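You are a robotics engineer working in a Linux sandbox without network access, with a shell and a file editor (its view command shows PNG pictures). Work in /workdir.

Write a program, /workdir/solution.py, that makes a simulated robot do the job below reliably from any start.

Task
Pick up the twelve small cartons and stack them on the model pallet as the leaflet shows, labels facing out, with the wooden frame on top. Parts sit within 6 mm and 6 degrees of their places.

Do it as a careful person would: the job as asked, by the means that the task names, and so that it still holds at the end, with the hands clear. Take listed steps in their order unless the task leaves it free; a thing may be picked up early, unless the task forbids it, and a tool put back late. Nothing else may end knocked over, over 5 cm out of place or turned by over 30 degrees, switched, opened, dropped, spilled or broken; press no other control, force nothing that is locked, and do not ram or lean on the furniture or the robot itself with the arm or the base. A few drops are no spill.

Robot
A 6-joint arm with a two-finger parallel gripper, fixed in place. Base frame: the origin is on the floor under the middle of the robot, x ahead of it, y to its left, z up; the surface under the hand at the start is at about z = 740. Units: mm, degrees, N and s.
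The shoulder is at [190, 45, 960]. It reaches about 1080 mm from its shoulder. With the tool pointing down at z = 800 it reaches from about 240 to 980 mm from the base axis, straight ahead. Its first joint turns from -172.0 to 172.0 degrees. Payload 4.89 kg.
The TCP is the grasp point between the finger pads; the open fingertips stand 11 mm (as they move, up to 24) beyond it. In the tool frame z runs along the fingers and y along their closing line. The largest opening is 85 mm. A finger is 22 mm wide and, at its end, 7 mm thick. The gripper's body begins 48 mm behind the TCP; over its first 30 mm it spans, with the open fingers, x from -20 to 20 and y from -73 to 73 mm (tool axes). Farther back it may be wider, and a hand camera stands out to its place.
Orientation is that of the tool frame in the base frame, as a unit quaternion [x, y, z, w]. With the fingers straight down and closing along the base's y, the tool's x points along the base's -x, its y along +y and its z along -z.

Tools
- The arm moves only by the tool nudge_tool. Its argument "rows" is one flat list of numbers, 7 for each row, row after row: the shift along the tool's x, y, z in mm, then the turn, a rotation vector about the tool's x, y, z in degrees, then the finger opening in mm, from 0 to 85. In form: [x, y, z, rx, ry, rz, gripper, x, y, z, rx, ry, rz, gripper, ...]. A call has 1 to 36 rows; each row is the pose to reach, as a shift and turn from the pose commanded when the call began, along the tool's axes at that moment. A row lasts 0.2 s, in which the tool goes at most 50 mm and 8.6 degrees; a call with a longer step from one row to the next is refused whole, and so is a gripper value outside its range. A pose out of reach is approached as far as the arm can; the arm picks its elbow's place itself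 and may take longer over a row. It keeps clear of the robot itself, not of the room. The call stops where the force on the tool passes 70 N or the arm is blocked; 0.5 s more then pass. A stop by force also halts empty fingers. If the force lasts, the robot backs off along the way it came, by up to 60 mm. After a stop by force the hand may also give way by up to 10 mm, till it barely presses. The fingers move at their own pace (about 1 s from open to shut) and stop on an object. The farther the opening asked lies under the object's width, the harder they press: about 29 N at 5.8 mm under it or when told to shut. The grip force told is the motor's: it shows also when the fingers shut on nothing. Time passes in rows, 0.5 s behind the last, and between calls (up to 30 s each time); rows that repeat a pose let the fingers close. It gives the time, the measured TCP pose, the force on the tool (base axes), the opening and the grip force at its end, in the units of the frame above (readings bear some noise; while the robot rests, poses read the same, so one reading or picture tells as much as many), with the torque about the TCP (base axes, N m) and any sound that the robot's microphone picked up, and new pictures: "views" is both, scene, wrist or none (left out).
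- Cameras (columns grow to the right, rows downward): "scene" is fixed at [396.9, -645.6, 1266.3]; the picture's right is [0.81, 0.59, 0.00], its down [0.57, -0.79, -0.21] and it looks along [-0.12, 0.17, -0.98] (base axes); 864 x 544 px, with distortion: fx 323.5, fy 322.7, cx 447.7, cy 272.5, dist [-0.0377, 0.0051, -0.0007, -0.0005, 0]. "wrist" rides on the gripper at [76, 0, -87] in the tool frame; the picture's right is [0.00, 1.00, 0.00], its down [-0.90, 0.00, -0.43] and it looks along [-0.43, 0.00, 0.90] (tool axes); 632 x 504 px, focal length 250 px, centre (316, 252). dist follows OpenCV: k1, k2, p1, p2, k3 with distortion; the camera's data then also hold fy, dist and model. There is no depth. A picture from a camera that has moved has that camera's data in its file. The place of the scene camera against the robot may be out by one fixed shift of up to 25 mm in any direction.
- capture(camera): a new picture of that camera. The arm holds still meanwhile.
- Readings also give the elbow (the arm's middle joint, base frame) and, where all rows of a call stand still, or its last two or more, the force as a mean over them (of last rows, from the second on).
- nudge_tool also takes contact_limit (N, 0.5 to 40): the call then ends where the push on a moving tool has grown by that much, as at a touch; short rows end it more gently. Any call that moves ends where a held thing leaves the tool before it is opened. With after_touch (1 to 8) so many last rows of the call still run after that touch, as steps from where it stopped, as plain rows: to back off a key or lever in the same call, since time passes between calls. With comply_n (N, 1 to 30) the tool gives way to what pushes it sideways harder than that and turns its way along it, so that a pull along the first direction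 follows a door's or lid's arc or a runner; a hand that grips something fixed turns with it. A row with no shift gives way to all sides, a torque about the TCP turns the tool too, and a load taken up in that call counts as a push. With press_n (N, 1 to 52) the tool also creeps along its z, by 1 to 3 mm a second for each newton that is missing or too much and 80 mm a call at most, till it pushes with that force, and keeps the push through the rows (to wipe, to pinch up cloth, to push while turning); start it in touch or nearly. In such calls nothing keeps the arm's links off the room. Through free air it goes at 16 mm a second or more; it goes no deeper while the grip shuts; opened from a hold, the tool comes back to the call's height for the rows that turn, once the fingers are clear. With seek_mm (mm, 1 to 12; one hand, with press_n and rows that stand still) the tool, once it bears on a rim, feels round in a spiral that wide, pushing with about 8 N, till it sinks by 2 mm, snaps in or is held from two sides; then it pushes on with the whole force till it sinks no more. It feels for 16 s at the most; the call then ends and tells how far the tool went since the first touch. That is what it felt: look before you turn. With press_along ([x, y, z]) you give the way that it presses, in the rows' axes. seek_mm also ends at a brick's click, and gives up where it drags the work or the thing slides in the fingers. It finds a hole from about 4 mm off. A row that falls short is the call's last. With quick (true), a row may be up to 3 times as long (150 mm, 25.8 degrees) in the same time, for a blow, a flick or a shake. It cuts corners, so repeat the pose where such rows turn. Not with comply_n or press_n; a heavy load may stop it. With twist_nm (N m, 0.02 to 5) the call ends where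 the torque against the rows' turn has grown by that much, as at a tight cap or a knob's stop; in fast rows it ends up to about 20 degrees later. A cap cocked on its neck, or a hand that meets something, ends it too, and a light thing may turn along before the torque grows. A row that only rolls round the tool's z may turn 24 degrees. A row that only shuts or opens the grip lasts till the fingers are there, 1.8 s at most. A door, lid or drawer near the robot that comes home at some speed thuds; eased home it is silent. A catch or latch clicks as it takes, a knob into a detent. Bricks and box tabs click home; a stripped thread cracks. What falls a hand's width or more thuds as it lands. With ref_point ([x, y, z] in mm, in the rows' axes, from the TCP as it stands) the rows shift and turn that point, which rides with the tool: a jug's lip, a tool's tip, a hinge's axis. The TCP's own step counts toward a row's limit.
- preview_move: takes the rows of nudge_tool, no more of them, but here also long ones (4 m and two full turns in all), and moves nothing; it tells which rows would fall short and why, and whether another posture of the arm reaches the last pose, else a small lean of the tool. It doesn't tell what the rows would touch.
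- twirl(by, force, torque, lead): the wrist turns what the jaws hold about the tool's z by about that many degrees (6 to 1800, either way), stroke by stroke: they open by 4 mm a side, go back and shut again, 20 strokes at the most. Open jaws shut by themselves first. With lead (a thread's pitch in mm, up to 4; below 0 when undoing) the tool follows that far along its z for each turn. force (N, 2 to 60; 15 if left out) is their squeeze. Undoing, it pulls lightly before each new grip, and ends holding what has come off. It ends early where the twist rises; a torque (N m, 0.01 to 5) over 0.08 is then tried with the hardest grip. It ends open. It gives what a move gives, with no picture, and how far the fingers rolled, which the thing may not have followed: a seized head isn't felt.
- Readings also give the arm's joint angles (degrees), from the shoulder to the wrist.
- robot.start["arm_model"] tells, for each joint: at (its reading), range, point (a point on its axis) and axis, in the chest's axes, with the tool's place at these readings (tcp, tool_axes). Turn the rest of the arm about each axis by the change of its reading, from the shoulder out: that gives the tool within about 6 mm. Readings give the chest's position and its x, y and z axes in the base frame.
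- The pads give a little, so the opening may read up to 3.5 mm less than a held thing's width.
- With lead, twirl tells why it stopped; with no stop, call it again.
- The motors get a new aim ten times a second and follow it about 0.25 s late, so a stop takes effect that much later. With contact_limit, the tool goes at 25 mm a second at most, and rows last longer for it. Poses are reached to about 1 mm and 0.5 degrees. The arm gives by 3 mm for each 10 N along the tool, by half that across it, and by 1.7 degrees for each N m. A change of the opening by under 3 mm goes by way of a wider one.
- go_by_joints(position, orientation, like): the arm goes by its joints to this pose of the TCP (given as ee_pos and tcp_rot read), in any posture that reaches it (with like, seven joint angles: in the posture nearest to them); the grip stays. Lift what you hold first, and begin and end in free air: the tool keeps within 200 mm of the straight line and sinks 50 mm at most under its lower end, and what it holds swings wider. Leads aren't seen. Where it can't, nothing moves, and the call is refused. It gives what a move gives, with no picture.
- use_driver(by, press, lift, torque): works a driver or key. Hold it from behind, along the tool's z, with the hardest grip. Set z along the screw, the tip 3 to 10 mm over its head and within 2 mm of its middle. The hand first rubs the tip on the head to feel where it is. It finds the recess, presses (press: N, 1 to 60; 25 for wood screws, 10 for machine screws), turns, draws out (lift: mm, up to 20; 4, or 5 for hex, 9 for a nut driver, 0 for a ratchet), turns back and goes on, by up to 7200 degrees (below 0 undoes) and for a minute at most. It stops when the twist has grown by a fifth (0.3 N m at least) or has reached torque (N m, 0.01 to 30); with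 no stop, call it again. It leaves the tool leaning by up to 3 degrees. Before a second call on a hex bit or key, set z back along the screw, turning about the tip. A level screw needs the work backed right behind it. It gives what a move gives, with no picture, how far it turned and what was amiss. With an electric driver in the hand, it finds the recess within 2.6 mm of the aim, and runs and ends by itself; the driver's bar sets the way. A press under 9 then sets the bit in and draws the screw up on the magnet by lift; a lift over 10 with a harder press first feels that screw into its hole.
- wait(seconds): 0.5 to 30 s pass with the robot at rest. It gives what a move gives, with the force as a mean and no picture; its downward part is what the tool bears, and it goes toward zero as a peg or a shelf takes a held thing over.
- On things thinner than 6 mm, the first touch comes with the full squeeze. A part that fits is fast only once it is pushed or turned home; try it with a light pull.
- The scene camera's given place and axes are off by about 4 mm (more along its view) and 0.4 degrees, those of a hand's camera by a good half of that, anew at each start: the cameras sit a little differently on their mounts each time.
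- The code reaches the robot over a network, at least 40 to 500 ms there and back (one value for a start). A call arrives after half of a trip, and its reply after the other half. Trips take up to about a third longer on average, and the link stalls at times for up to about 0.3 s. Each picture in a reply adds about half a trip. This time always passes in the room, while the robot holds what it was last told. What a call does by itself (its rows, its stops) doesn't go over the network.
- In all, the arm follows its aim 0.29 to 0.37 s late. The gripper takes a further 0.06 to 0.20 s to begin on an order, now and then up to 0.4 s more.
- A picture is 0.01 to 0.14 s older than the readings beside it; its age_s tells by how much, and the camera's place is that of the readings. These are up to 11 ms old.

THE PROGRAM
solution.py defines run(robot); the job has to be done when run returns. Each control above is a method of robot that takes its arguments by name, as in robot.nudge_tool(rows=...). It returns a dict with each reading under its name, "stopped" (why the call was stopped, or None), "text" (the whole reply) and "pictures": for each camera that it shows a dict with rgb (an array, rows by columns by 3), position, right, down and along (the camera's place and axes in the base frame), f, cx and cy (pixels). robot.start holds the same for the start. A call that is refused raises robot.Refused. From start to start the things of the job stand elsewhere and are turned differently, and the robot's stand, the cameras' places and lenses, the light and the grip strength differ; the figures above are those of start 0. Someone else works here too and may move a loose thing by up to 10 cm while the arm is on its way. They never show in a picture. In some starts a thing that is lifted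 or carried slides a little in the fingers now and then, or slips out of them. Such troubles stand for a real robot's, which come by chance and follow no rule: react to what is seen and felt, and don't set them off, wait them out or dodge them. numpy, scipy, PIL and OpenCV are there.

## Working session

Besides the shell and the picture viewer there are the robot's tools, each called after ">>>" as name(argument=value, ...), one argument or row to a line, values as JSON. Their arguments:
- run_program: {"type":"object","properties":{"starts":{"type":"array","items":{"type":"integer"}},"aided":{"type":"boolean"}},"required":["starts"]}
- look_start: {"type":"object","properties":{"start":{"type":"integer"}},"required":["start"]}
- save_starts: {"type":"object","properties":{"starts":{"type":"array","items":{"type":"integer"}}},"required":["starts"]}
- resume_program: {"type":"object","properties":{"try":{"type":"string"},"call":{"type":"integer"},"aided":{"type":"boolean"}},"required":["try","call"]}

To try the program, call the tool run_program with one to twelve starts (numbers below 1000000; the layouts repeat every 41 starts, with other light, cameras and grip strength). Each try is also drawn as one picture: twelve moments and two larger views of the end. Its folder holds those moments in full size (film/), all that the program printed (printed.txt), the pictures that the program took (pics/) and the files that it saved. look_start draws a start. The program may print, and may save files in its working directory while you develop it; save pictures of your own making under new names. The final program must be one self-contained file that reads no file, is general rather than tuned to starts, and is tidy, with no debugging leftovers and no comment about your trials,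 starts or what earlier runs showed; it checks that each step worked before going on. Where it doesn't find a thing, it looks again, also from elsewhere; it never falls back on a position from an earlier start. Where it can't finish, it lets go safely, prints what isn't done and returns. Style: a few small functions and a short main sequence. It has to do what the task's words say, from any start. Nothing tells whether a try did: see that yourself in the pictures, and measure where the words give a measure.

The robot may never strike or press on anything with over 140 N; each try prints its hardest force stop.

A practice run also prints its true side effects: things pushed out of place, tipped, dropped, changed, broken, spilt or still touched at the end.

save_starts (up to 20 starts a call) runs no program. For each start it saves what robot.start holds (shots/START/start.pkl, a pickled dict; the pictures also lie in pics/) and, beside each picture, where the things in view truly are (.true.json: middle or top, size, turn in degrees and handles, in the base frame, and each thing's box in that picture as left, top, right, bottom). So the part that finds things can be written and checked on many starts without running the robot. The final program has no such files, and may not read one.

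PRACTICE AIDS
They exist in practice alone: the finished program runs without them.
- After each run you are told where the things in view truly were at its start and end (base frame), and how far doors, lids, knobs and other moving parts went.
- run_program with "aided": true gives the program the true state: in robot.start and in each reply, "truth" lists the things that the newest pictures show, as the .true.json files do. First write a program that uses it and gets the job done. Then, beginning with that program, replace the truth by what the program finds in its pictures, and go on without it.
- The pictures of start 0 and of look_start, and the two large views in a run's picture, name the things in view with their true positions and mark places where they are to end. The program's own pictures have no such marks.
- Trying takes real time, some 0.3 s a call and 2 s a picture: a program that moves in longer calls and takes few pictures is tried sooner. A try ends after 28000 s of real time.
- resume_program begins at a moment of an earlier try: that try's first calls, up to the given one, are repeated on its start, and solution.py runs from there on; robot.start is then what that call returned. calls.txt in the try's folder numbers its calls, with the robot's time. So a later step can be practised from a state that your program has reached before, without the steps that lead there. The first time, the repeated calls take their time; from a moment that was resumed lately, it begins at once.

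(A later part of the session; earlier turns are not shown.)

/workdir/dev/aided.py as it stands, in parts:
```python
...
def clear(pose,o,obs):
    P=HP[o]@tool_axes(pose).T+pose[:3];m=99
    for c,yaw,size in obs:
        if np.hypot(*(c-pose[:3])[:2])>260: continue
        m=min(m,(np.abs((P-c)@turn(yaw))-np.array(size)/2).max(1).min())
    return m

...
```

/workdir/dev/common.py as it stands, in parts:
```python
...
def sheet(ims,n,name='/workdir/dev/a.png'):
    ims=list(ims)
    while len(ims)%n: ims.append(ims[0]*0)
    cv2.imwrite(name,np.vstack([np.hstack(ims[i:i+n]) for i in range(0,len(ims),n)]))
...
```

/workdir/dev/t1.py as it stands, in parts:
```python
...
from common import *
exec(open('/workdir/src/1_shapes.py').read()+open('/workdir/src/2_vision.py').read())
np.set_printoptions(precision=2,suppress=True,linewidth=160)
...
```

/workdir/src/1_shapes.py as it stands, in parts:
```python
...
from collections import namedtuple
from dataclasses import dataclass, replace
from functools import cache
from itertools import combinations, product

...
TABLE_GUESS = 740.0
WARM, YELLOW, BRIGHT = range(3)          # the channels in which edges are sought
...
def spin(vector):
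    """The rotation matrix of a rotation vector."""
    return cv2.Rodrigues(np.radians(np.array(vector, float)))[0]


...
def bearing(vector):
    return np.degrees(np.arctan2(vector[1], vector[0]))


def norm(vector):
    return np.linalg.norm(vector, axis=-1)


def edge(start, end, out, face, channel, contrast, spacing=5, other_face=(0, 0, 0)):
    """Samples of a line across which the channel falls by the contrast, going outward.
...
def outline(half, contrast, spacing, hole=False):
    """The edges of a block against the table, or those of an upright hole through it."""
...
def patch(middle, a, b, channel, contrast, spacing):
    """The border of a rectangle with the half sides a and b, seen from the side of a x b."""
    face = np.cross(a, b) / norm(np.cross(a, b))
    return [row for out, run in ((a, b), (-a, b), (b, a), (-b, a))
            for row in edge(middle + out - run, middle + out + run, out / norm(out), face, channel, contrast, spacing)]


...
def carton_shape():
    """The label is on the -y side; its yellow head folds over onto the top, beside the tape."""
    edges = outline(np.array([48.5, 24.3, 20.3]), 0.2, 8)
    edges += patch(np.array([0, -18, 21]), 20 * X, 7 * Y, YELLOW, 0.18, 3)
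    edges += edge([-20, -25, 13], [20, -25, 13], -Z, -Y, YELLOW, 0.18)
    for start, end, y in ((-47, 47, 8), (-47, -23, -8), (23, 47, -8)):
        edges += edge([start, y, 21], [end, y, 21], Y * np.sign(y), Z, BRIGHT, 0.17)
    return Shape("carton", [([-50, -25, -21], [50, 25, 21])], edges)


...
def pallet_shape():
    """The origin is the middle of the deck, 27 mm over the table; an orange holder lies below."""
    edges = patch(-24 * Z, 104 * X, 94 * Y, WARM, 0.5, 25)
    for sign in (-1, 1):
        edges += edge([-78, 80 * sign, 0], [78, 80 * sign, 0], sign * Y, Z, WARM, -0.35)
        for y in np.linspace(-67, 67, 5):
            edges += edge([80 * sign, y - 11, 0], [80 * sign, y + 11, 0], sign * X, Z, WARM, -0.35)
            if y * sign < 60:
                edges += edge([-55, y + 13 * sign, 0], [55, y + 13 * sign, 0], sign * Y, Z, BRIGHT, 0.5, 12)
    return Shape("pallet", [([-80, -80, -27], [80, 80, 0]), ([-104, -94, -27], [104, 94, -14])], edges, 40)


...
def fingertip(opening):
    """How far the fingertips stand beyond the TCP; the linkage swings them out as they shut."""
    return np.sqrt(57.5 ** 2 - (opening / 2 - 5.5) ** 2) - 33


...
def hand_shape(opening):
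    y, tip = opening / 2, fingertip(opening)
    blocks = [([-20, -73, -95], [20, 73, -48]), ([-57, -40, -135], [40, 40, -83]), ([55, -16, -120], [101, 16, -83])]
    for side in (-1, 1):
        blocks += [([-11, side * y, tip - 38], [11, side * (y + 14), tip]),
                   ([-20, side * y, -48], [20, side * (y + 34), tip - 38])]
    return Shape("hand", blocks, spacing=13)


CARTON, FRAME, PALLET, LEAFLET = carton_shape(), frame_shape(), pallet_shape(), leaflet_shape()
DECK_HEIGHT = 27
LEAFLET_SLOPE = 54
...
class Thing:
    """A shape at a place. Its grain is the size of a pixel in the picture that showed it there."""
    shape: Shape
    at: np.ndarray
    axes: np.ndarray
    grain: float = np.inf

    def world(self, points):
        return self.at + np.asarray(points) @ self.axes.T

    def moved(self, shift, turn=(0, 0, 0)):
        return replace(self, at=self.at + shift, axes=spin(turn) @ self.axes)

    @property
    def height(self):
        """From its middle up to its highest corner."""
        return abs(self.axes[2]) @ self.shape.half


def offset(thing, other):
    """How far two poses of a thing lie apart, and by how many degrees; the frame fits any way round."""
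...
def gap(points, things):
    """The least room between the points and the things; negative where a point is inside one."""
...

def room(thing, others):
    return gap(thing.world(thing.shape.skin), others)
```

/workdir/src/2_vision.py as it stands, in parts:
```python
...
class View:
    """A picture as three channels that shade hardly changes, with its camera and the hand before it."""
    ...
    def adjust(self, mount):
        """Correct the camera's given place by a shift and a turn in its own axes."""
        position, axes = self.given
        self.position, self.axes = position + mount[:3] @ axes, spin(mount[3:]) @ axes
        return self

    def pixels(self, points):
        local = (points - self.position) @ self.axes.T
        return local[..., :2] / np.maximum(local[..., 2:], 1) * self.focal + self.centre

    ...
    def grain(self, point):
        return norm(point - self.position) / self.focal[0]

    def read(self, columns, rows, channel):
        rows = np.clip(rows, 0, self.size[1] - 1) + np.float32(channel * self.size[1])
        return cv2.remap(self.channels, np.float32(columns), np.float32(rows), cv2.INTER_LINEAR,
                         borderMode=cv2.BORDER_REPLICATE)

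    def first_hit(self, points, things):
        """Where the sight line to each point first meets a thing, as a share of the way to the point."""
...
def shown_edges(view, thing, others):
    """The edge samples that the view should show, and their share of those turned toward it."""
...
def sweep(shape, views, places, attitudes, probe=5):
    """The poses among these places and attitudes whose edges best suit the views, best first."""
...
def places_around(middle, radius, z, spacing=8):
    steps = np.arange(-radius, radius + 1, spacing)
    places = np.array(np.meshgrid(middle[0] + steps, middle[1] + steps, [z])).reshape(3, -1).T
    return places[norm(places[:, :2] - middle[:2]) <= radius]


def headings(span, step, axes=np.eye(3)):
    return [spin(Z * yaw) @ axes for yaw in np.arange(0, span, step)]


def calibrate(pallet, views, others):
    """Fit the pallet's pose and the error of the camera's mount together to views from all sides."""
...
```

```bash
cd /workdir; python - <<'E'
import re
p='src/1_shapes.py';s=open(p).read()
s=s.replace('''    edges = outline(np.array([48.5, 24.3, 20.3]), 0.2, 8)
    edges += patch(np.array([0, -18, 21]), 20 * X, 7 * Y, YELLOW, 0.18, 3)
    edges += edge([-20, -25, 13], [20, -25, 13], -Z, -Y, YELLOW, 0.18)
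    for start, end, y in ((-47, 47, 8), (-47, -23, -8), (23, 47, -8)):
        edges += edge([start, y, 21], [end, y, 21], Y * np.sign(y), Z, BRIGHT, 0.17)''','''    edges = outline(np.array([48.8, 24.4, 19.5]), 0.2, 8)
    edges += patch(np.array([0, -18.2, 20.8]), 20.2 * X, 7.4 * Y, YELLOW, 0.18, 3)
    edges += edge([-20, -25, 11], [20, -25, 11], -Z, -Y, YELLOW, 0.18)
    for start, end, y in ((-47, 47, 7.8), (-47, -23, -7.8), (23, 47, -7.8)):
        edges += edge([start, y, 21.3], [end, y, 21.3], Y * np.sign(y), Z, BRIGHT, 0.17)''')
s=s.replace('''edges = patch(-24 * Z, 104 * X, 94 * Y, WARM, 0.5, 25)''','''edges = patch(-24 * Z, 104.7 * X, 94.7 * Y, WARM, 0.5, 25)''')
s=s.replace("from itertools import combinations, product","from itertools import combinations, pairwise, product")
s=s.replace('''    blocks = [([-20, -73, -95], [20, 73, -48]), ([-57, -40, -135], [40, 40, -83]), ([55, -16, -120], [101, 16, -83])]''','''    blocks = [([-20, -73, -95], [20, 73, -48]), ([-57, -40, -135], [40, 40, -83]), ([55, -16, -120], [101, 16, -83])]''')
s=s.replace('''    @property
    def height(self):
        """From its middle up to its highest corner."""
        return abs(self.axes[2]) @ self.shape.half
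''','''    def seen_from(self, other):
        return replace(self, at=(self.at - other.at) @ other.axes, axes=other.axes.T @ self.axes)

    def riding_on(self, other):
        return replace(self, at=other.world(self.at), axes=other.axes @ self.axes)

    @property
    def skin(self):
        return self.world(self.shape.skin)
''')
s=s.replace('''

def room(thing, others):
    return gap(thing.world(thing.shape.skin), others)
''','')
open(p,'w').write(s)
E
cat > src/3_arm.py <<'E'

# ---------------------------------------------------------------- moving

SHOULDER = np.array([60, 0, 960])        # where the axes of the first two joints cross


class Setback(Exception):
    """A step went otherwise than planned."""


def tool_axes(pose):
    return spin(Z * pose[3]) @ np.diag([1, -1, -1]) @ spin(Y * pose[4])


def hand_at(pose, opening=0):
    return Thing(hand_shape(round(opening)), pose[:3], tool_axes(pose))


def posture(pose):
    """The angles of the first and the last joint at a pose, and the line from the wrist to the shoulder."""
    axes = tool_axes(pose)
    wrist = pose[:3] - 242 * axes[:, 2]
    first = bearing(wrist - SHOULDER) - np.degrees(np.arcsin(134 / max(norm((wrist - SHOULDER)[:2]), 134)))
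    side = spin(Z * first) @ Y
    link = np.cross(axes[:, 2], side) / norm(np.cross(axes[:, 2], side))
    joint = wrist - 100 * link
    return first, bearing(link @ axes * [-1, 1, 0]), [wrist, joint, joint - 134 * side, SHOULDER]


def in_reach(pose):
    """The robot's own column bounds the first joint on one side."""
    first, last, line = posture(pose)
    return -105 < first < 90 and abs(last) < 168 and 230 < norm(line[2] - SHOULDER) < 806


def tool_pose(at, axes):
    """The pose of these tool axes, its yaw counted so that no turn takes the last joint past its stop."""
    pose = np.array([*at, bearing(axes[:, 1]) + 90, np.degrees(np.arctan2(axes[2, 0], -axes[2, 2]))])
    first, last, _ = posture(pose)
    pose[3] += 360 * round((first + 180 - last - pose[3]) / 360)
    return pose


def aimed(at, yaw, pitch=0):
    return tool_pose(at, tool_axes([*at, yaw, pitch]))


def shifted(pose, shift):
    return pose + [*shift, 0, 0]


def steps(corners, step=45):
    """The poses, one for each row, of a path through the corners."""
    path = []
    for start, end in pairwise(corners):
        count = int(max(norm((end - start)[:3]) / step, norm((end - start)[3:]) / 7.5)) + 1
        path += list(np.linspace(start, end, count + 1)[1:])
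    return path


class Arm:
    def __init__(self, robot):
        self.robot, self.reading, self.opening = robot, robot.start, 85

    @property
    def hand(self):
        return Thing(hand_shape(round(self.reading["opening"])), np.array(self.reading["ee_pos"], float),
                     Rotation.from_quat(self.reading["tcp_rot"]).as_matrix())

    @property
    def pose(self):
        return tool_pose(self.hand.at, self.hand.axes)

    def send(self, rows, **options):
        self.reading = self.robot.nudge_tool(rows=[float(x) for row in rows for x in (*row, self.opening)], **options)
        stopped = self.reading["stopped"]
        if stopped and ("contact_limit" not in options or "left the tool" in stopped):
            raise Setback(stopped)
        return bool(stopped)

    def move(self, *corners, step=45, **options):
        """Go through these poses. Tells whether a touch ended the move."""
        path = steps([self.pose, *corners, corners[-1]], step)
        while path:
            hand, yaw = self.hand, self.pose[3]
            count = next((i for i, pose in enumerate(path[:36]) if abs(pose[3] - yaw) > 160), 36)
            part, path = [hand_at(pose).seen_from(hand) for pose in path[:count]], path[count:]
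            if self.send([[*p.at, *Rotation.from_matrix(p.axes).as_rotvec(degrees=True)] for p in part], **options):
                return True
            if np.any(np.array(offset(self.hand, part[-1].riding_on(hand))) > [15, 4]):
                raise Setback("the arm fell short")
        return False

    def grip(self, opening):
        """Set the fingers; gives the opening that they reached."""
        self.opening = min(opening, 85)
        self.send(np.zeros((1, 6)))
        return self.reading["opening"]

    def rise(self, height):
        """Go straight up, as far as that is in reach."""
        poses = [shifted(self.pose, Z * h) for h in np.linspace(height, 10, 8)]
        self.move(next(filter(in_reach, poses), poses[-1]))

    def view(self):
        return View(self.robot.capture(camera="wrist")["pictures"]["wrist"], self.hand)
E
cat > src/4_cell.py <<'E'

# ---------------------------------------------------------------- knowing the table

WANTED = {CARTON: 12, FRAME: 1, PALLET: 1}
SURE, DOUBTFUL = 0.62, 0.4               # matches that confirm a pose, and that rule it out


def attitudes(shape, step):
    """The ways in which a thing may stand on the table."""
    if shape is LEAFLET:
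        return headings(360, step / 3, spin(X * LEAFLET_SLOPE))
    return headings({CARTON: 360, FRAME: 90, PALLET: 180}[shape], step)


class Cell:
    """The arm and what is known of the things around it."""

    def __init__(self, robot):
        self.arm = Arm(robot)
        self.things = []
        self.held = None                 # the thing in the hand, in the tool's frame
        self.table, self.mount = TABLE_GUESS, np.zeros(6)
        self.homes = []                  # places on the table where cartons have stood
        self.failures = []               # tool poses at which a grip or a push went wrong
        self.clue = self.arm.hand.at     # where to look first for what is missing

    def all(self, shape):
        return [thing for thing in self.things if thing.shape is shape]

    def others(self, thing):
        return [other for other in self.things if other is not thing]

    def missing(self):
        return [shape for shape, count in WANTED.items() if len(self.all(shape)) < count]

    def standing(self, shape):
        """The height of a thing's origin when it stands on the table."""
        return self.table + (0 if shape is LEAFLET else shape.half[2])

    def look(self):
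        """Take a picture; follow the known things in it, and add those that are new."""
        view = self.arm.view().adjust(self.mount)
        if self.held:
            self.follow_held(view)
            return view
        for thing in self.all(CARTON) + self.all(FRAME) + self.all(LEAFLET):
            self.follow(thing, view)
        for shape in (PALLET, CARTON, FRAME, LEAFLET):
            if shape is CARTON or not self.all(shape):
                self.discover(shape, view)
        return view

    def follow(self, thing, view):
        found, match, shown = fit(thing, [view], self.others(thing))
        if shown < 0.6 or found.grain > 2.6:
            return
        if match > SURE and (found.grain < 1.2 * thing.grain or offset(thing, found)[0] > 4 * found.grain):
            thing.at, thing.axes, thing.grain = found.at, found.axes, found.grain
        elif match < DOUBTFUL:
            self.things.remove(thing)
            self.clue = thing.at

    def follow_held(self, view):
        """Find how the thing has slid between the pads."""
        hand = self.arm.hand
        believed = self.held.riding_on(hand)
        free = [1, 0, 1, self.held.shape is FRAME, 1, 0]
        for reach in (0, 10, 20):
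            starts = [believed.moved(hand.axes @ [x, 0, z], hand.axes[:, 1] * pitch)
                      for x, z, pitch in set(product((-reach, 0, reach), (0, reach), (-reach, 0, reach)))]
            best = max((fit(start, [view], self.things, np.array(free), hand.axes) for start in starts),
                       key=lambda sighting: sighting.match)
            if best.match > SURE:
                self.held = best.thing.seen_from(hand)
                return
        raise Setback("the thing in the hand does not show as it should")

    def discover(self, shape, view):
        """Add the things of this shape that stand upright on the table."""
        z = self.standing(shape)
        places = places_around(view.position, 1.8 * (view.position[2] - z), z)
        places = places[view.holds(places)]
        places = places[view.first_hit(places, self.things + view.hand) > 1]
        if shape in (CARTON, PALLET) and len(places):
            places = places[view.read(*view.pixels(places).T[:, :, None], WARM)[:, 0] > 0.06]
        for guess in islice(sweep(shape, [view], places, attitudes(shape, 12)), 25 if shape is CARTON else 3):
            starts = [guess, guess.moved(0, Z * 180)] if shape is CARTON else [guess]
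            self.admit(max((fit(start, [view], self.things) for start in starts), key=lambda s: s.match))

    def admit(self, sighting):
        thing, match, shown = sighting
        known = self.all(thing.shape) and thing.shape is not CARTON
        if match > SURE + 0.08 and shown > 0.6 and not known and gap(thing.skin, self.things) > -10:
            self.things.append(thing)

    def clearance(self, pose, opening, held=None, besides=None):
        """The least room around the arm, the hand and what it holds; none where the pose is out of reach."""
        if not in_reach(pose):
            return -np.inf
        hand, things = hand_at(pose, opening), self.others(besides)
        points = np.vstack([hand.skin, held.riding_on(hand).skin]) if held else hand.skin
        links = np.vstack([np.linspace(a, b, 12) for a, b in pairwise(posture(pose)[2])])
        return min(gap(points, things), points[:, 2].min() - self.table + 3, gap(links, things) - 60)

    def route(self, end):
        """The corners of the lowest free way to a pose."""
        start, opening = self.arm.pose, max(self.arm.opening, self.arm.reading["opening"])
        margin = min(15, *(self.clearance(pose, opening, self.held) - 2 for pose in (end, start) if in_reach(pose)), 15)
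        for bend, rise, share in product((0, 0.2), range(0, 300, 20), (0, 0.3)):
            corners = [start + share * (end - start), end - share * (end - start)]
            for corner in corners:
                corner[:2] += bend * (SHOULDER - corner[:3])[:2]
                corner[2] = max(corner[2], min(start[2], end[2]) + rise)
            path = steps([start, *corners, end], 25)
            path = dropwhile(lambda pose: not in_reach(start) and not in_reach(pose), path)
            if all(self.clearance(pose, opening, self.held) > margin for pose in path):
                return [*corners, end]
        raise Setback("no way is free")

    def visit(self, pose):
        self.arm.move(*self.route(pose))
        return self.look()


def survey(cell):
    """Look over the table from high up, outward from the middle of what is known, until all is found."""
    cell.arm.rise(cell.table + 350 - cell.arm.pose[2])
    stations = list(product((620, 790, 440), range(-88, 89, 22)))
    while stations and (cell.missing() or not cell.all(LEAFLET)):
        middle = bearing(np.mean([thing.at for thing in cell.things] or [cell.clue], axis=0) - SHOULDER)
        radius, angle = min(stations, key=lambda s: abs(s[1] - middle) + 20 * (s[0] != 620))
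        if abs(angle - middle) > 60:
            break
        stations.remove((radius, angle))
        at = SHOULDER + spin(Z * angle) @ [radius, 0, cell.table + 350 - SHOULDER[2]]
        if cell.clearance(aimed(at, angle + 180), 85) > 20:
            cell.visit(aimed(at, angle + 180))


def views_around(cell, middle, stances):
    """Pictures of a place for each stance: a turn from the robot's side, a pitch and a distance."""
    views = []
    for turn, pitch, distance in stances:
        yaw = bearing(SHOULDER - middle) + turn
        at = middle + tool_axes([0, 0, 0, yaw, pitch]) @ [0.2 * distance - 40, 0, -distance]
        poses = [aimed(at + pull * (SHOULDER - at) * [1, 1, 0], yaw, pitch) for pull in (0, 0.1, 0.2, 0.3)]
        pose = next((pose for pose in poses if cell.clearance(pose, 85) > 20), None)
        if pose is not None:
            views.append(cell.visit(pose))
    return views


def measure_pallet(cell):
    """Find the pallet's pose, the table's height and the camera's mount from close by."""
    stances = [(0, 0, 130), (-100, -25, 120), (-100, 15, 130), (0, 0, 80), (100, 15, 130), (100, -25, 120)]
    pallet, = cell.all(PALLET)
    views = views_around(cell, pallet.at, stances)
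    found, mount, match = calibrate(pallet, views, cell.others(pallet))
    if len(views) < 3 or match < DOUBTFUL:
        raise Setback("the pallet does not show clearly")
    for thing in cell.things:
        thing.at, thing.grain = thing.at + Z * (found.at[2] - DECK_HEIGHT - cell.table), np.inf
    pallet.at, pallet.axes, cell.mount, cell.table = found.at, found.axes, mount, found.at[2] - DECK_HEIGHT
    cell.homes = [carton.at for carton in cell.all(CARTON)]


def search(cell):
    """Look for what is missing from several sides, however it may lie, and then all over the table."""
    middle = np.array([*cell.clue[:2], cell.table + 40])
    views = views_around(cell, middle, [(0, 0, 210), (-90, -10, 210), (90, -10, 210)])
    for shape in cell.missing():
        pass
    if cell.missing():
        survey(cell)
E
cat > src/5_plan.py <<'E'

# ---------------------------------------------------------------- planning

HOVER = 75                               # the height over a grip from which the hand looks
Grip = namedtuple("Grip", "thing pose opening width held")
Push = namedtuple("Push", "thing pose opening shift")


def layers(pallet):
    """The leaflet's load: three pinwheels of four cartons, the middle one mirrored, and the frame."""
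    load = [[Thing(CARTON, turn @ [26.3 * side, -51.3, 21 + 42 * level], turn) for turn in headings(360, 90)[::side]]
            for level, side in enumerate((-1, 1, -1))]
    load.append([Thing(FRAME, Z * (3 * 42 + 8), np.eye(3))])
    return [[place.riding_on(pallet) for place in layer] for layer in load]


def sits(thing, place):
    distance, angle = offset(thing, place)
    return thing.shape is place.shape and distance < 3.7 and angle < 3.5


def pending(cell):
    """The open places of the lowest unfinished layer, and the things that are not yet part of the load."""
    pallet, = cell.all(PALLET)
    loose = sorted(cell.all(CARTON) + cell.all(FRAME), key=lambda thing: norm((thing.at - pallet.at)[:2]))
    for layer in layers(pallet):
        places = [place for place in layer if not any(sits(thing, place) for thing in loose)]
        loose = [thing for thing in loose if not any(sits(thing, place) for place in layer)]
        if places:
            return places, loose
    return [], loose


def spots(cell, thing, on_end=False):
    """Free places on the table for a thing, the nearest first."""
    z = cell.table + thing.shape.half[0 if on_end else 2]
    homes = sorted(cell.homes, key=lambda home: norm(home - thing.at))
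    places = [Thing(thing.shape, np.array([*home[:2], z]), axes)
              for home in homes for axes in headings(360, 45, spin(Y * 90 * on_end))]
    places += [place.moved(0, place.axes[:, 1] * 180) for place in places if on_end]
    return [place for place in places if gap(place.skin, cell.others(thing)) > 25]


def holds(shape):
    """Where the pads may take a thing: the point, their closing line, the width, and how far the TCP stays back."""
    if shape is FRAME:
        return [(turn @ [along, -64, 0], turn @ Y, 24, 20) for along in (0, -25, 25) for turn in headings(360, 90)]
    return [(along * X, line, width, 13) for line, width in ((Y, 50), (Z, 42)) for along in (0, -10, 10, -20, 20, -30, 30)]


def grips(cell, thing):
    """The ways to take a thing for which there is room: upright and wide open first."""
    for pitch, (spare, margin), (point, line, width, back) in product(
            (0, -25, 25, -45, 45), ((18, 6), (9, 2.5)), holds(thing.shape)):
        line = thing.axes @ line
        if abs(line[2]) > 0.72:
            continue
        level = Rotation.align_vectors([line * [1, 1, 0]], [line])[0]
        squared = thing.moved(0, level.as_rotvec(degrees=True))
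        poses = [aimed(thing.world(point) - back * tool_axes([0, 0, 0, yaw, pitch])[:, 2], yaw, pitch)
                 for yaw in bearing(line) + np.array([-90, 90])]
        for pose in sorted(poses, key=lambda pose: abs(pose[3] - cell.arm.pose[3])):
            if fresh(cell, pose) and cell.clearance(pose, width + spare, besides=thing) > margin:
                yield Grip(thing, pose, width + spare, width, squared.seen_from(hand_at(pose)))


def fresh(cell, pose):
    """Whether the hand can look down on a pose, and nothing has gone wrong there yet."""
    return in_reach(shifted(pose, HOVER * Z)) and all(norm(pose - failure) > 15 for failure in cell.failures)


def setting(cell, held, width, place, margin, besides=None):
    """The tool pose that sets the held thing on a place, if there is one with room to open."""
    for turn in headings(360, 90) if held.shape is FRAME else [np.eye(3)]:
        axes = turn @ place.axes @ held.axes.T
        if abs(axes[2, 1]) < 0.2 and axes[2, 2] < -0.6:
            pose = tool_pose(place.at, axes)
            pose = shifted(pose, -tool_axes(pose) @ held.at)
            if in_reach(shifted(pose, HOVER * Z)) and cell.clearance(pose, width + 12, besides=besides) > margin:
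                return pose
    return None


def grip_for(cell, thing, places):
    """A grip in which the thing can be lifted and set on one of the places."""
    others = cell.others(thing)
    places = [place for place in places if place.shape is thing.shape and gap(place.skin, others) > -4]
    if places and gap(thing.moved(15 * Z).skin, others) > -6:
        for grip, place in ((grip, place) for grip in grips(cell, thing) for place in places):
            if setting(cell, grip.held, grip.width, place, 3, thing) is not None:
                return grip
    return None


def push_for(cell, thing, places):
    """A way to draw a thing over the table, with the fingertips on its top, to where it can be taken."""
    others = cell.others(thing)
    ways = [(home - thing.at) * [1, 1, 0] for home in cell.homes + [cell.all(PALLET)[0].at]]
    ways.sort(key=lambda way: way @ (thing.at - SHOULDER) / (norm(way) + 1))
    for length, way in product((50, 90, 130, 170, 210), ways):
        if norm(way) < length:
            continue
        shift = way / norm(way) * length
        early = thing.moved(shift * (1 - 25 / length))
        floor = min(10, gap(thing.skin, others) - 2)
        if any(gap(thing.moved(shift * share).skin, others) < floor for share in np.linspace(0, 1, 9)):
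            continue
        if not grip_for(cell.supposing(thing, early), early, places):
            continue
        for pose in touches(cell, thing, shift):
            if fresh(cell, pose) and all(cell.clearance(shifted(pose, shift * share), 0, besides=thing) > 8
                                         for share in np.linspace(0, 1, 5)):
                return Push(thing, pose, 0, shift)
    return None


def touches(cell, thing, shift):
    """Poses in which the shut fingertips rest on a thing's top, behind its middle; the most upright first."""
    outward = (thing.at - SHOULDER) * [1, 1, 0]
    point = thing.at - 6 * shift / norm(shift)
    if thing.shape is FRAME:
        point = min((thing.world(hold[0]) for hold in holds(FRAME)[:4]), key=lambda bar: norm(bar - SHOULDER))
    top = np.array([*point[:2], thing.skin[:, 2].max()])
    for turn, pitch in [(turn, 0) for turn in (0, 45, -45, 90, -90, 135, -135)] + [(0, -p) for p in (20, 30, 40, 50)]:
        yaw = bearing(-outward) + turn
        yield aimed(top - tool_axes([0, 0, 0, yaw, pitch]) @ [11 * bool(pitch), 0, fingertip(0)], yaw, pitch)


def choose(cell, first=None):
    """The next grip or push. Things near the pallet go first, before the load stands in their way."""
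    places, loose = pending(cell)
    loose.sort(key=lambda thing: thing is not first)
    for thing in loose:
        upright = thing.axes[2, 2] > 0.97
        job = grip_for(cell, thing, places)
        if not (upright and thing.at[2] < cell.standing(thing.shape) + 8):
            job = job or grip_for(cell, thing, spots(cell, thing))
            if thing.shape is CARTON and not upright and abs(thing.axes[2, 0]) < 0.7:
                job = job or grip_for(cell, thing, spots(cell, thing, on_end=True))
        if job:
            return job
    pushes = (push_for(cell, thing, places) for thing in loose if thing.shape is places[0].shape)
    return next(filter(None, pushes), None)
E
cat > src/6_work.py <<'E'

# ---------------------------------------------------------------- working

def approach(cell, job):
    """Hover over the job and look. Gives the job as it now shows, or None where things have changed."""
    cell.arm.opening = job.opening
    view = cell.visit(shifted(job.pose, HOVER * Z))
    if job.thing not in cell.things:
        return None
    if job.thing.grain > 1.5 * view.grain(job.thing.at):
        cell.things.remove(job.thing)
        raise Setback(f"the {job.thing.shape.name} does not show clearly")
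    again = choose(cell, first=job.thing)
    return again if again and again.thing is job.thing and norm(again.pose - job.pose) < 45 else None


def pick(cell, grip):
    arm = cell.arm
    arm.opening = grip.opening
    arm.move(shifted(grip.pose, 50 * Z))
    if arm.move(grip.pose, step=5, contact_limit=8):
        if arm.pose[2] > grip.pose[2] + 4:
            raise Setback("the fingers met something on their way down")
        arm.move(shifted(arm.pose, 3 * Z))
    cell.things.remove(grip.thing)
    if abs(arm.grip(grip.width - 10) + 1 - grip.width) > 4:
        raise Setback(f"the fingers did not close on the {grip.thing.shape.name}")
    cell.held = grip.held.riding_on(hand_at(grip.pose)).seen_from(arm.hand)
    cell.held.at[1] = grip.held.at[1]
    arm.rise(HOVER)


def put(cell, place, width):
    """Try to set the held thing down there: come down a little outside it, close in, and feel for the rest."""
    arm, pallet = cell.arm, cell.all(PALLET)[0]
    outward = pallet.axes @ (4 * np.sign(place.seen_from(pallet).at.round()) * [1, 1, 0])
    pose = setting(cell, cell.held, width, place, 0)
    if pose is not None:
        cell.visit(shifted(pose, outward + 62 * Z))
        pose = setting(cell, cell.held, width, place, -3)
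    if pose is None:
        return False
    touched = arm.move(shifted(pose, outward + 55 * Z), shifted(pose, outward + 9 * Z), step=5, contact_limit=3)
    touched = touched or arm.move(shifted(pose, 6 * Z), shifted(pose, -9 * Z), step=1.5, contact_limit=2)
    if not touched or arm.pose[2] > pose[2] + 5:
        arm.rise(62)
        return False
    arm.grip(width + 12)
    cell.held = None
    cell.things.append(replace(place, grain=np.inf))
    arm.rise(80)
    cell.look()
    return True


def put_down(cell, width):
    """Set the held thing on the load, or failing that on the table."""
    thing = cell.held.riding_on(cell.arm.hand)
    places = [place for place in pending(cell)[0] if place.shape is thing.shape and gap(place.skin, cell.things) > -4]
    if not any(put(cell, place, width) for place in places * 2):
        if not any(put(cell, place, width) for on_end in (False, True) for place in spots(cell, thing, on_end)):
            raise Setback("no place is free")


def push(cell, job):
    arm = cell.arm
    arm.grip(0)
    arm.move(shifted(job.pose, 25 * Z))
    if not arm.move(shifted(job.pose, -8 * Z), step=3, contact_limit=3) or arm.pose[2] > job.pose[2] + 8:
        raise Setback(f"the fingertips missed the {job.thing.shape.name}")
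    cell.things.remove(job.thing)
    cell.clue = job.thing.at + job.shift
    arm.move(shifted(arm.pose, job.shift), step=6.5, press_n=5, press_along=list(-arm.hand.axes[2]))
    arm.rise(HOVER)
    arm.grip(85)
    cell.look()


def let_go(cell):
    """After a setback, set down by touch whatever is still held, and bring the hand clear."""
    arm = cell.arm
    cell.clue = arm.hand.at
    if cell.held and arm.reading["opening"] > arm.opening + 4:
        arm.move(np.array([*arm.pose[:2], cell.table + 20, *arm.pose[3:]]), step=5, contact_limit=3)
    cell.held = None
    arm.grip(arm.reading["opening"] + 12)
    arm.rise(HOVER)
    arm.grip(85)


def advance(cell):
    """Do one step of the work. Tells whether there was one to do."""
    if cell.missing():
        search(cell)
    job = choose(cell)
    if not job:
        return False
    try:
        job = approach(cell, job) if job else None
        if isinstance(job, Push):
            push(cell, job)
        elif job:
            pick(cell, job)
            put_down(cell, job.width)
    except Setback as setback:
        print(f"Trying anew: {setback}")
        if job and not cell.held:
            cell.failures.append(job.pose)
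        let_go(cell)
    return True


def run(robot):
    cell = Cell(robot)
    try:
        survey(cell)
        if not cell.all(PALLET):
            raise Setback("the pallet was not found")
        measure_pallet(cell)
        for _ in range(70):
            if not pending(cell)[0] or not advance(cell):
                break
        cell.arm.rise(120)
    except (Setback, robot.Refused) as setback:
        print(f"Stopped: {setback}")
    print("Done" if not pending(cell)[0] else "Not done")
E
python - <<'E'
p='/workdir/src/1_shapes.py';s=open(p).read()
s=s.replace("from itertools import combinations, pairwise, product","from itertools import combinations, dropwhile, islice, pairwise, product").replace("from dataclasses import","from copy import copy\nfrom dataclasses import")
open(p,'w').write(s)
p='/workdir/src/4_cell.py';s=open(p).read()
s=s.replace('''    def missing(self):''','''    def supposing(self, thing, moved):
        cell = copy(self)
        cell.things = self.others(thing) + [moved]
        return cell

    def missing(self):''')
open(p,'w').write(s)
E
cat > dev/t3.py <<'E'
# discovery on the saved start pictures
import sys,time,glob; sys.path.insert(0,'/workdir/dev')
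from lib import *
class R: pass
tot=0
for s in range(1,40):
    d=start(s);r=R();r.start=d;r.capture=lambda camera:d
    c=Cell(r);T=[tr(t) for t in things(s)];t0=time.time();v=c.look();out=[];used=[]
    for t in c.things:
        k=[x for x in T if x.shape is t.shape]
        b=min(k,key=lambda x:norm(x.at-t.at)) if k else None
        e=offset(b,t) if b else (-1,-1)
        if t.shape is PALLET and e[1]>90: e=(e[0],180-e[1])
        used.append(b);m=fit(t,[v],c.others(t))
        out.append('%s%s%.0f/%.0f:%.2f'%('!!'*int(e[0]>9 or e[1]>6),t.shape.name[0],*e,m.match))
    for t in T:
        if t in used: continue
        m=fit(t,[v],[o for o in T if o is not t])
        if m.shown>.6: out.append('MISS %s g%.1f m%.2f s%.2f'%(t.shape.name[0],v.grain(t.at),m.match,m.shown))
    print(s,'%.1fs'%(time.time()-t0),' '.join(out))
E
cat > dev/lib.py <<'E'
import sys,time,glob; sys.path.insert(0,'/workdir/dev')
from common import *
exec(''.join(open(f).read() for f in sorted(glob.glob('/workdir/src/[1-6]_*.py'))))
np.set_printoptions(precision=2,suppress=True,linewidth=160)
def mkview(d,cam='wrist'):
    h=Thing(hand_shape(round(d['opening'])),np.array(d['ee_pos']),Rotation.from_quat(d['tcp_rot']).as_matrix())
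    return View(d['pictures'][cam],h)
def tr(t):
    c=np.array(t['centre'],float);R=turn(t['yaw'])
    if t['name']=='small carton': return Thing(CARTON,c,R)
    if t['name']=='top frame': return Thing(FRAME,c,R)
    if t['name']=='model pallet': return Thing(PALLET,c+[0,0,12],R)
    return Thing(LEAFLET,c+R@[0,-96.5,-133],R@spin(X*54))
def draw(img,view,things,others=(),k=2):
    im=cv2.resize(img[:,:,::-1],None,fx=k,fy=k,interpolation=cv2.INTER_CUBIC)
    for t in things:
        e,_=shown_edges(view,t,[o for o in list(things)+list(others) if o is not t])
        for p,c in zip(view.pixels(t.world(e[:,:3])),e[:,15]): cv2.circle(im,(int((p[0]+.5)*k),int((p[1]+.5)*k)),1 if k>1 else 0,[(0,255,0),(255,0,0),(0,0,255)][int(c)],-1)
    return im
E
cd dev; time python t3.py
```

```text
1 2.9s c2/0:0.99 c3/1:0.91 c3/1:0.97 c3/1:0.75 c3/0:0.77 c3/0:0.73 c2/2:0.71 c3/0:0.73 MISS c g1.6 m0.67 s0.71 MISS p g2.0 m0.35 s0.93
2 4.1s c5/1:0.98 c4/0:0.98 c5/0:0.98 f7/0:0.96
3 3.1s c1/0:0.00 c2/0:0.95 c4/0:0.76 c7/0:0.74 l-1/-1:0.72 MISS p g2.0 m0.51 s0.73
4 3.7s c4/1:0.77 c4/0:0.96 c4/0:0.71 c4/0:0.96 c5/0:0.71
5 2.8s c3/0:0.89 c4/0:0.88 c3/0:0.79 f4/0:0.98 MISS p g1.6 m0.44 s0.90
6 3.0s c2/0:0.98 c4/0:0.99 c3/1:0.99 c5/0:0.72 c3/0:0.70 c5/0:0.77 c6/0:0.72 MISS p g2.1 m0.38 s0.86
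7 3.4s c2/0:0.98 c2/0:0.96 c4/0:0.78 c3/0:0.93 f3/0:0.98 MISS c g1.9 m0.74 s0.77 MISS p g1.8 m0.52 s0.85
8 3.3s c2/0:0.97 c1/1:0.98 c1/0:0.94 c2/1:0.85 c2/1:0.98 MISS c g2.1 m0.75 s1.00
9 4.4s c3/0:0.00 c2/0:0.00 c2/1:0.00 c2/0:0.00 c3/0:0.99 c2/1:0.77 c3/1:0.95 c4/1:0.00 c2/1:0.00 l-1/-1:0.79 MISS p g2.1 m0.61 s0.64
10 3.8s c2/0:0.98 c4/1:0.96 c5/1:0.98 c4/0:0.89 c1/0:0.96 c5/0:0.79 c5/1:0.93 c6/0:0.93 MISS p g1.4 m0.55 s1.00
11 3.5s c2/0:0.99 c4/0:0.97 c2/0:0.94 c2/0:0.98 c2/0:0.99 c2/0:0.78 c2/0:0.94 MISS p g2.0 m0.34 s1.00
12 4.3s c3/0:0.98 c3/0:0.98 c3/0:0.96 c2/0:0.91 c2/0:0.76 f4/1:0.96 MISS p g2.0 m0.45 s1.00
13 4.0s c3/1:0.91 c2/0:0.90 c2/0:0.94 c3/0:0.75 c6/0:0.75 c3/1:0.94 f1/1:0.97 l-1/-1:0.86 MISS p g1.9 m0.59 s1.00
14 2.9s c1/0:0.00 c2/0:0.00 c2/0:0.00 c5/0:0.00 c1/0:0.00 c0/0:0.00 c2/0:0.83 c1/0:0.00 c3/0:0.74 c1/0:0.93 l-1/-1:0.72 MISS p g2.0 m0.56 s0.77
15 2.9s c2/0:0.99 c5/0:0.78 c4/0:0.78 c3/0:0.96 c9/0:1.00 c3/0:0.92 c4/0:0.77 c5/0:0.96 c6/0:0.72 MISS p g2.1 m0.35 s1.00
16 3.4s c1/0:0.98 c2/0:0.92 c0/0:0.96 c1/0:0.77 c1/0:0.88 c2/0:0.85 c0/0:0.95 c1/0:0.96 c1/1:0.92 MISS p g1.7 m0.58 s1.00
17 2.6s c2/0:0.76 c1/1:0.94 c2/0:0.76 c2/0:0.78 c3/0:0.84 MISS p g2.0 m0.37 s0.85
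18 3.3s c5/0:0.96 c2/0:0.90 c4/0:0.93 c3/0:0.96 c3/0:0.88 c4/0:0.93 c3/0:0.72 c5/0:0.96 c4/0:0.96 c3/0:0.88
19 3.6s c2/0:0.77 c1/0:0.77 c5/0:0.73 c1/1:0.97 c3/0:0.93 c2/0:0.99 c2/1:0.76 c1/0:0.74 c3/0:0.92
20 3.9s c3/0:0.99 c3/0:0.99 c4/1:0.77 c4/0:0.95 c2/0:0.87 c3/0:0.96 c4/0:0.91 c3/0:0.78 c4/0:0.92 MISS p g1.9 m0.61 s1.00
21 3.6s c1/0:0.92 c1/1:0.99 c1/0:0.91 c2/0:0.77 c1/1:0.78 c3/0:0.94 c2/0:0.79 c2/0:0.94 MISS p g1.9 m0.61 s0.93
22 3.3s c5/1:0.98 c5/0:0.97 c3/0:0.88 f4/0:0.86
23 3.6s c2/0:0.98 c3/0:0.77 c2/0:0.90 c3/0:0.97 c5/0:0.72 c5/0:0.72
24 3.0s c0/1:0.99 c2/0:0.89 c1/0:0.97 c1/0:0.92 c2/0:0.97 c1/0:0.76 c1/0:0.77 c2/0:0.96 MISS p g1.6 m0.59 s1.00
25 3.0s c4/0:0.99 c3/1:0.98 c3/0:0.80 c3/1:0.96 c3/1:0.78 c4/0:0.97 c3/0:0.79 c2/1:0.79 c4/0:0.81 c4/0:0.96 MISS p g1.9 m0.35 s0.99
26 2.8s c3/0:0.98 c3/1:0.94 c2/0:0.99 c3/0:0.95 c4/0:0.75 c2/0:0.98 c3/0:0.75 c2/0:0.83 c4/2:0.94 c2/1:0.88 MISS p g1.7 m0.61 s0.92
27 3.7s c4/0:0.92 c5/0:0.99 c4/0:0.91 c4/0:0.97 !!c9/1:0.96 c7/0:0.78 c7/0:0.98 c5/0:0.99
28 3.8s c1/0:1.00 c1/0:0.98 c2/0:0.96 c1/0:1.00 c1/0:0.98 c0/0:0.93 c1/0:0.94 f1/0:0.96 MISS p g1.8 m0.58 s1.00
29 2.8s c1/0:0.78 c1/0:0.99 c1/0:0.98 c1/0:0.95 c1/0:0.79 c1/1:0.95 c2/0:0.95 c2/0:0.95 c2/0:0.95
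30 3.5s c3/0:0.74 c2/0:0.96 c4/0:0.77 c3/0:0.96 c6/1:0.93 c1/0:0.89 c3/1:0.72 c2/1:0.92
31 4.4s c5/1:0.96 c9/0:0.83 c8/0:0.88 !!c9/0:0.88 l-1/-1:0.74 MISS c g2.3 m0.70 s0.97
32 3.6s c5/0:0.00 c5/0:0.00 c6/0:0.00 f5/1:0.92 l-1/-1:0.71
33 3.5s c2/0:0.99 c1/0:0.98 c3/0:0.98 c1/0:0.77 c1/0:0.91 c1/0:0.75
34 4.3s c4/0:0.97 c1/1:0.98 c3/0:0.77 c4/0:0.99 c3/0:0.76 c5/0:0.78 c5/1:0.95 MISS p g2.1 m0.62 s0.63
35 5.4s c3/0:0.00 c3/0:0.00 c3/1:0.00 c3/0:0.00 c3/0:0.77 c3/0:0.00 f3/0:0.96 l-1/-1:0.73
36 5.6s c1/0:0.98 c1/0:0.90 c1/0:0.98 c1/0:0.72 f2/0:0.97
37 3.5s c4/0:1.00 c4/1:0.98 c4/0:0.79 c4/0:0.98 c2/1:0.98 c4/0:0.89 MISS p g1.5 m0.62 s1.00 MISS l g2.0 m0.78 s0.66
38 4.1s c3/0:0.74 c4/0:0.73 c3/0:0.77 c5/0:0.71 MISS c g2.1 m0.61 s0.61
39 4.7s p3/0:0.70 c4/0:1.00 c5/0:0.98 c3/0:0.95 c3/0:0.99 c5/0:1.00 c5/0:0.99 f4/0:0.97
real	2m22.106s
user	2m46.229s
sys	0m9.354s
```

```bash
cd /workdir/dev; cat > t4.py <<'E'
from lib import *
ims=[]
class R: pass
for s in (3,9,13,14,31,32,35,37,10):
    d=start(s);r=R();r.start=d;r.capture=lambda camera:d
    c=Cell(r);v=c.look();T=[tr(t) for t in things(s)]
    im=draw(d['pictures']['wrist']['rgb'],v,c.all(LEAFLET)+[t for t in T if t.shape in(PALLET,LEAFLET)],k=1)
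    for L in c.all(LEAFLET):
        print(s,L.at,bearing(L.axes[:,0]))
        cv2.polylines(im,[v.pixels(L.world([[-210,160,0],[-210,0,0],[210,0,0],[210,160,0]])).astype(int)],False,(255,0,255))
    ims.append(im)
sheet(ims,3)
E
python t4.py
```

```text
3 [ 598.81 -130.56  740.  ] -134.96495538232986
9 [ 298.51 -427.97  740.  ] -134.68490655370007
13 [ 662.31 -574.58  740.  ] -143.40685110106338
14 [ 224.05 -431.9   740.  ] -135.04950189880657
31 [  23.05 -693.1   740.  ] 45.24998090206311
32 [ 549.93 -177.03  740.  ] -135.11737183543286
35 [ 409.97 -315.68  740.  ] -134.96680313796656
```

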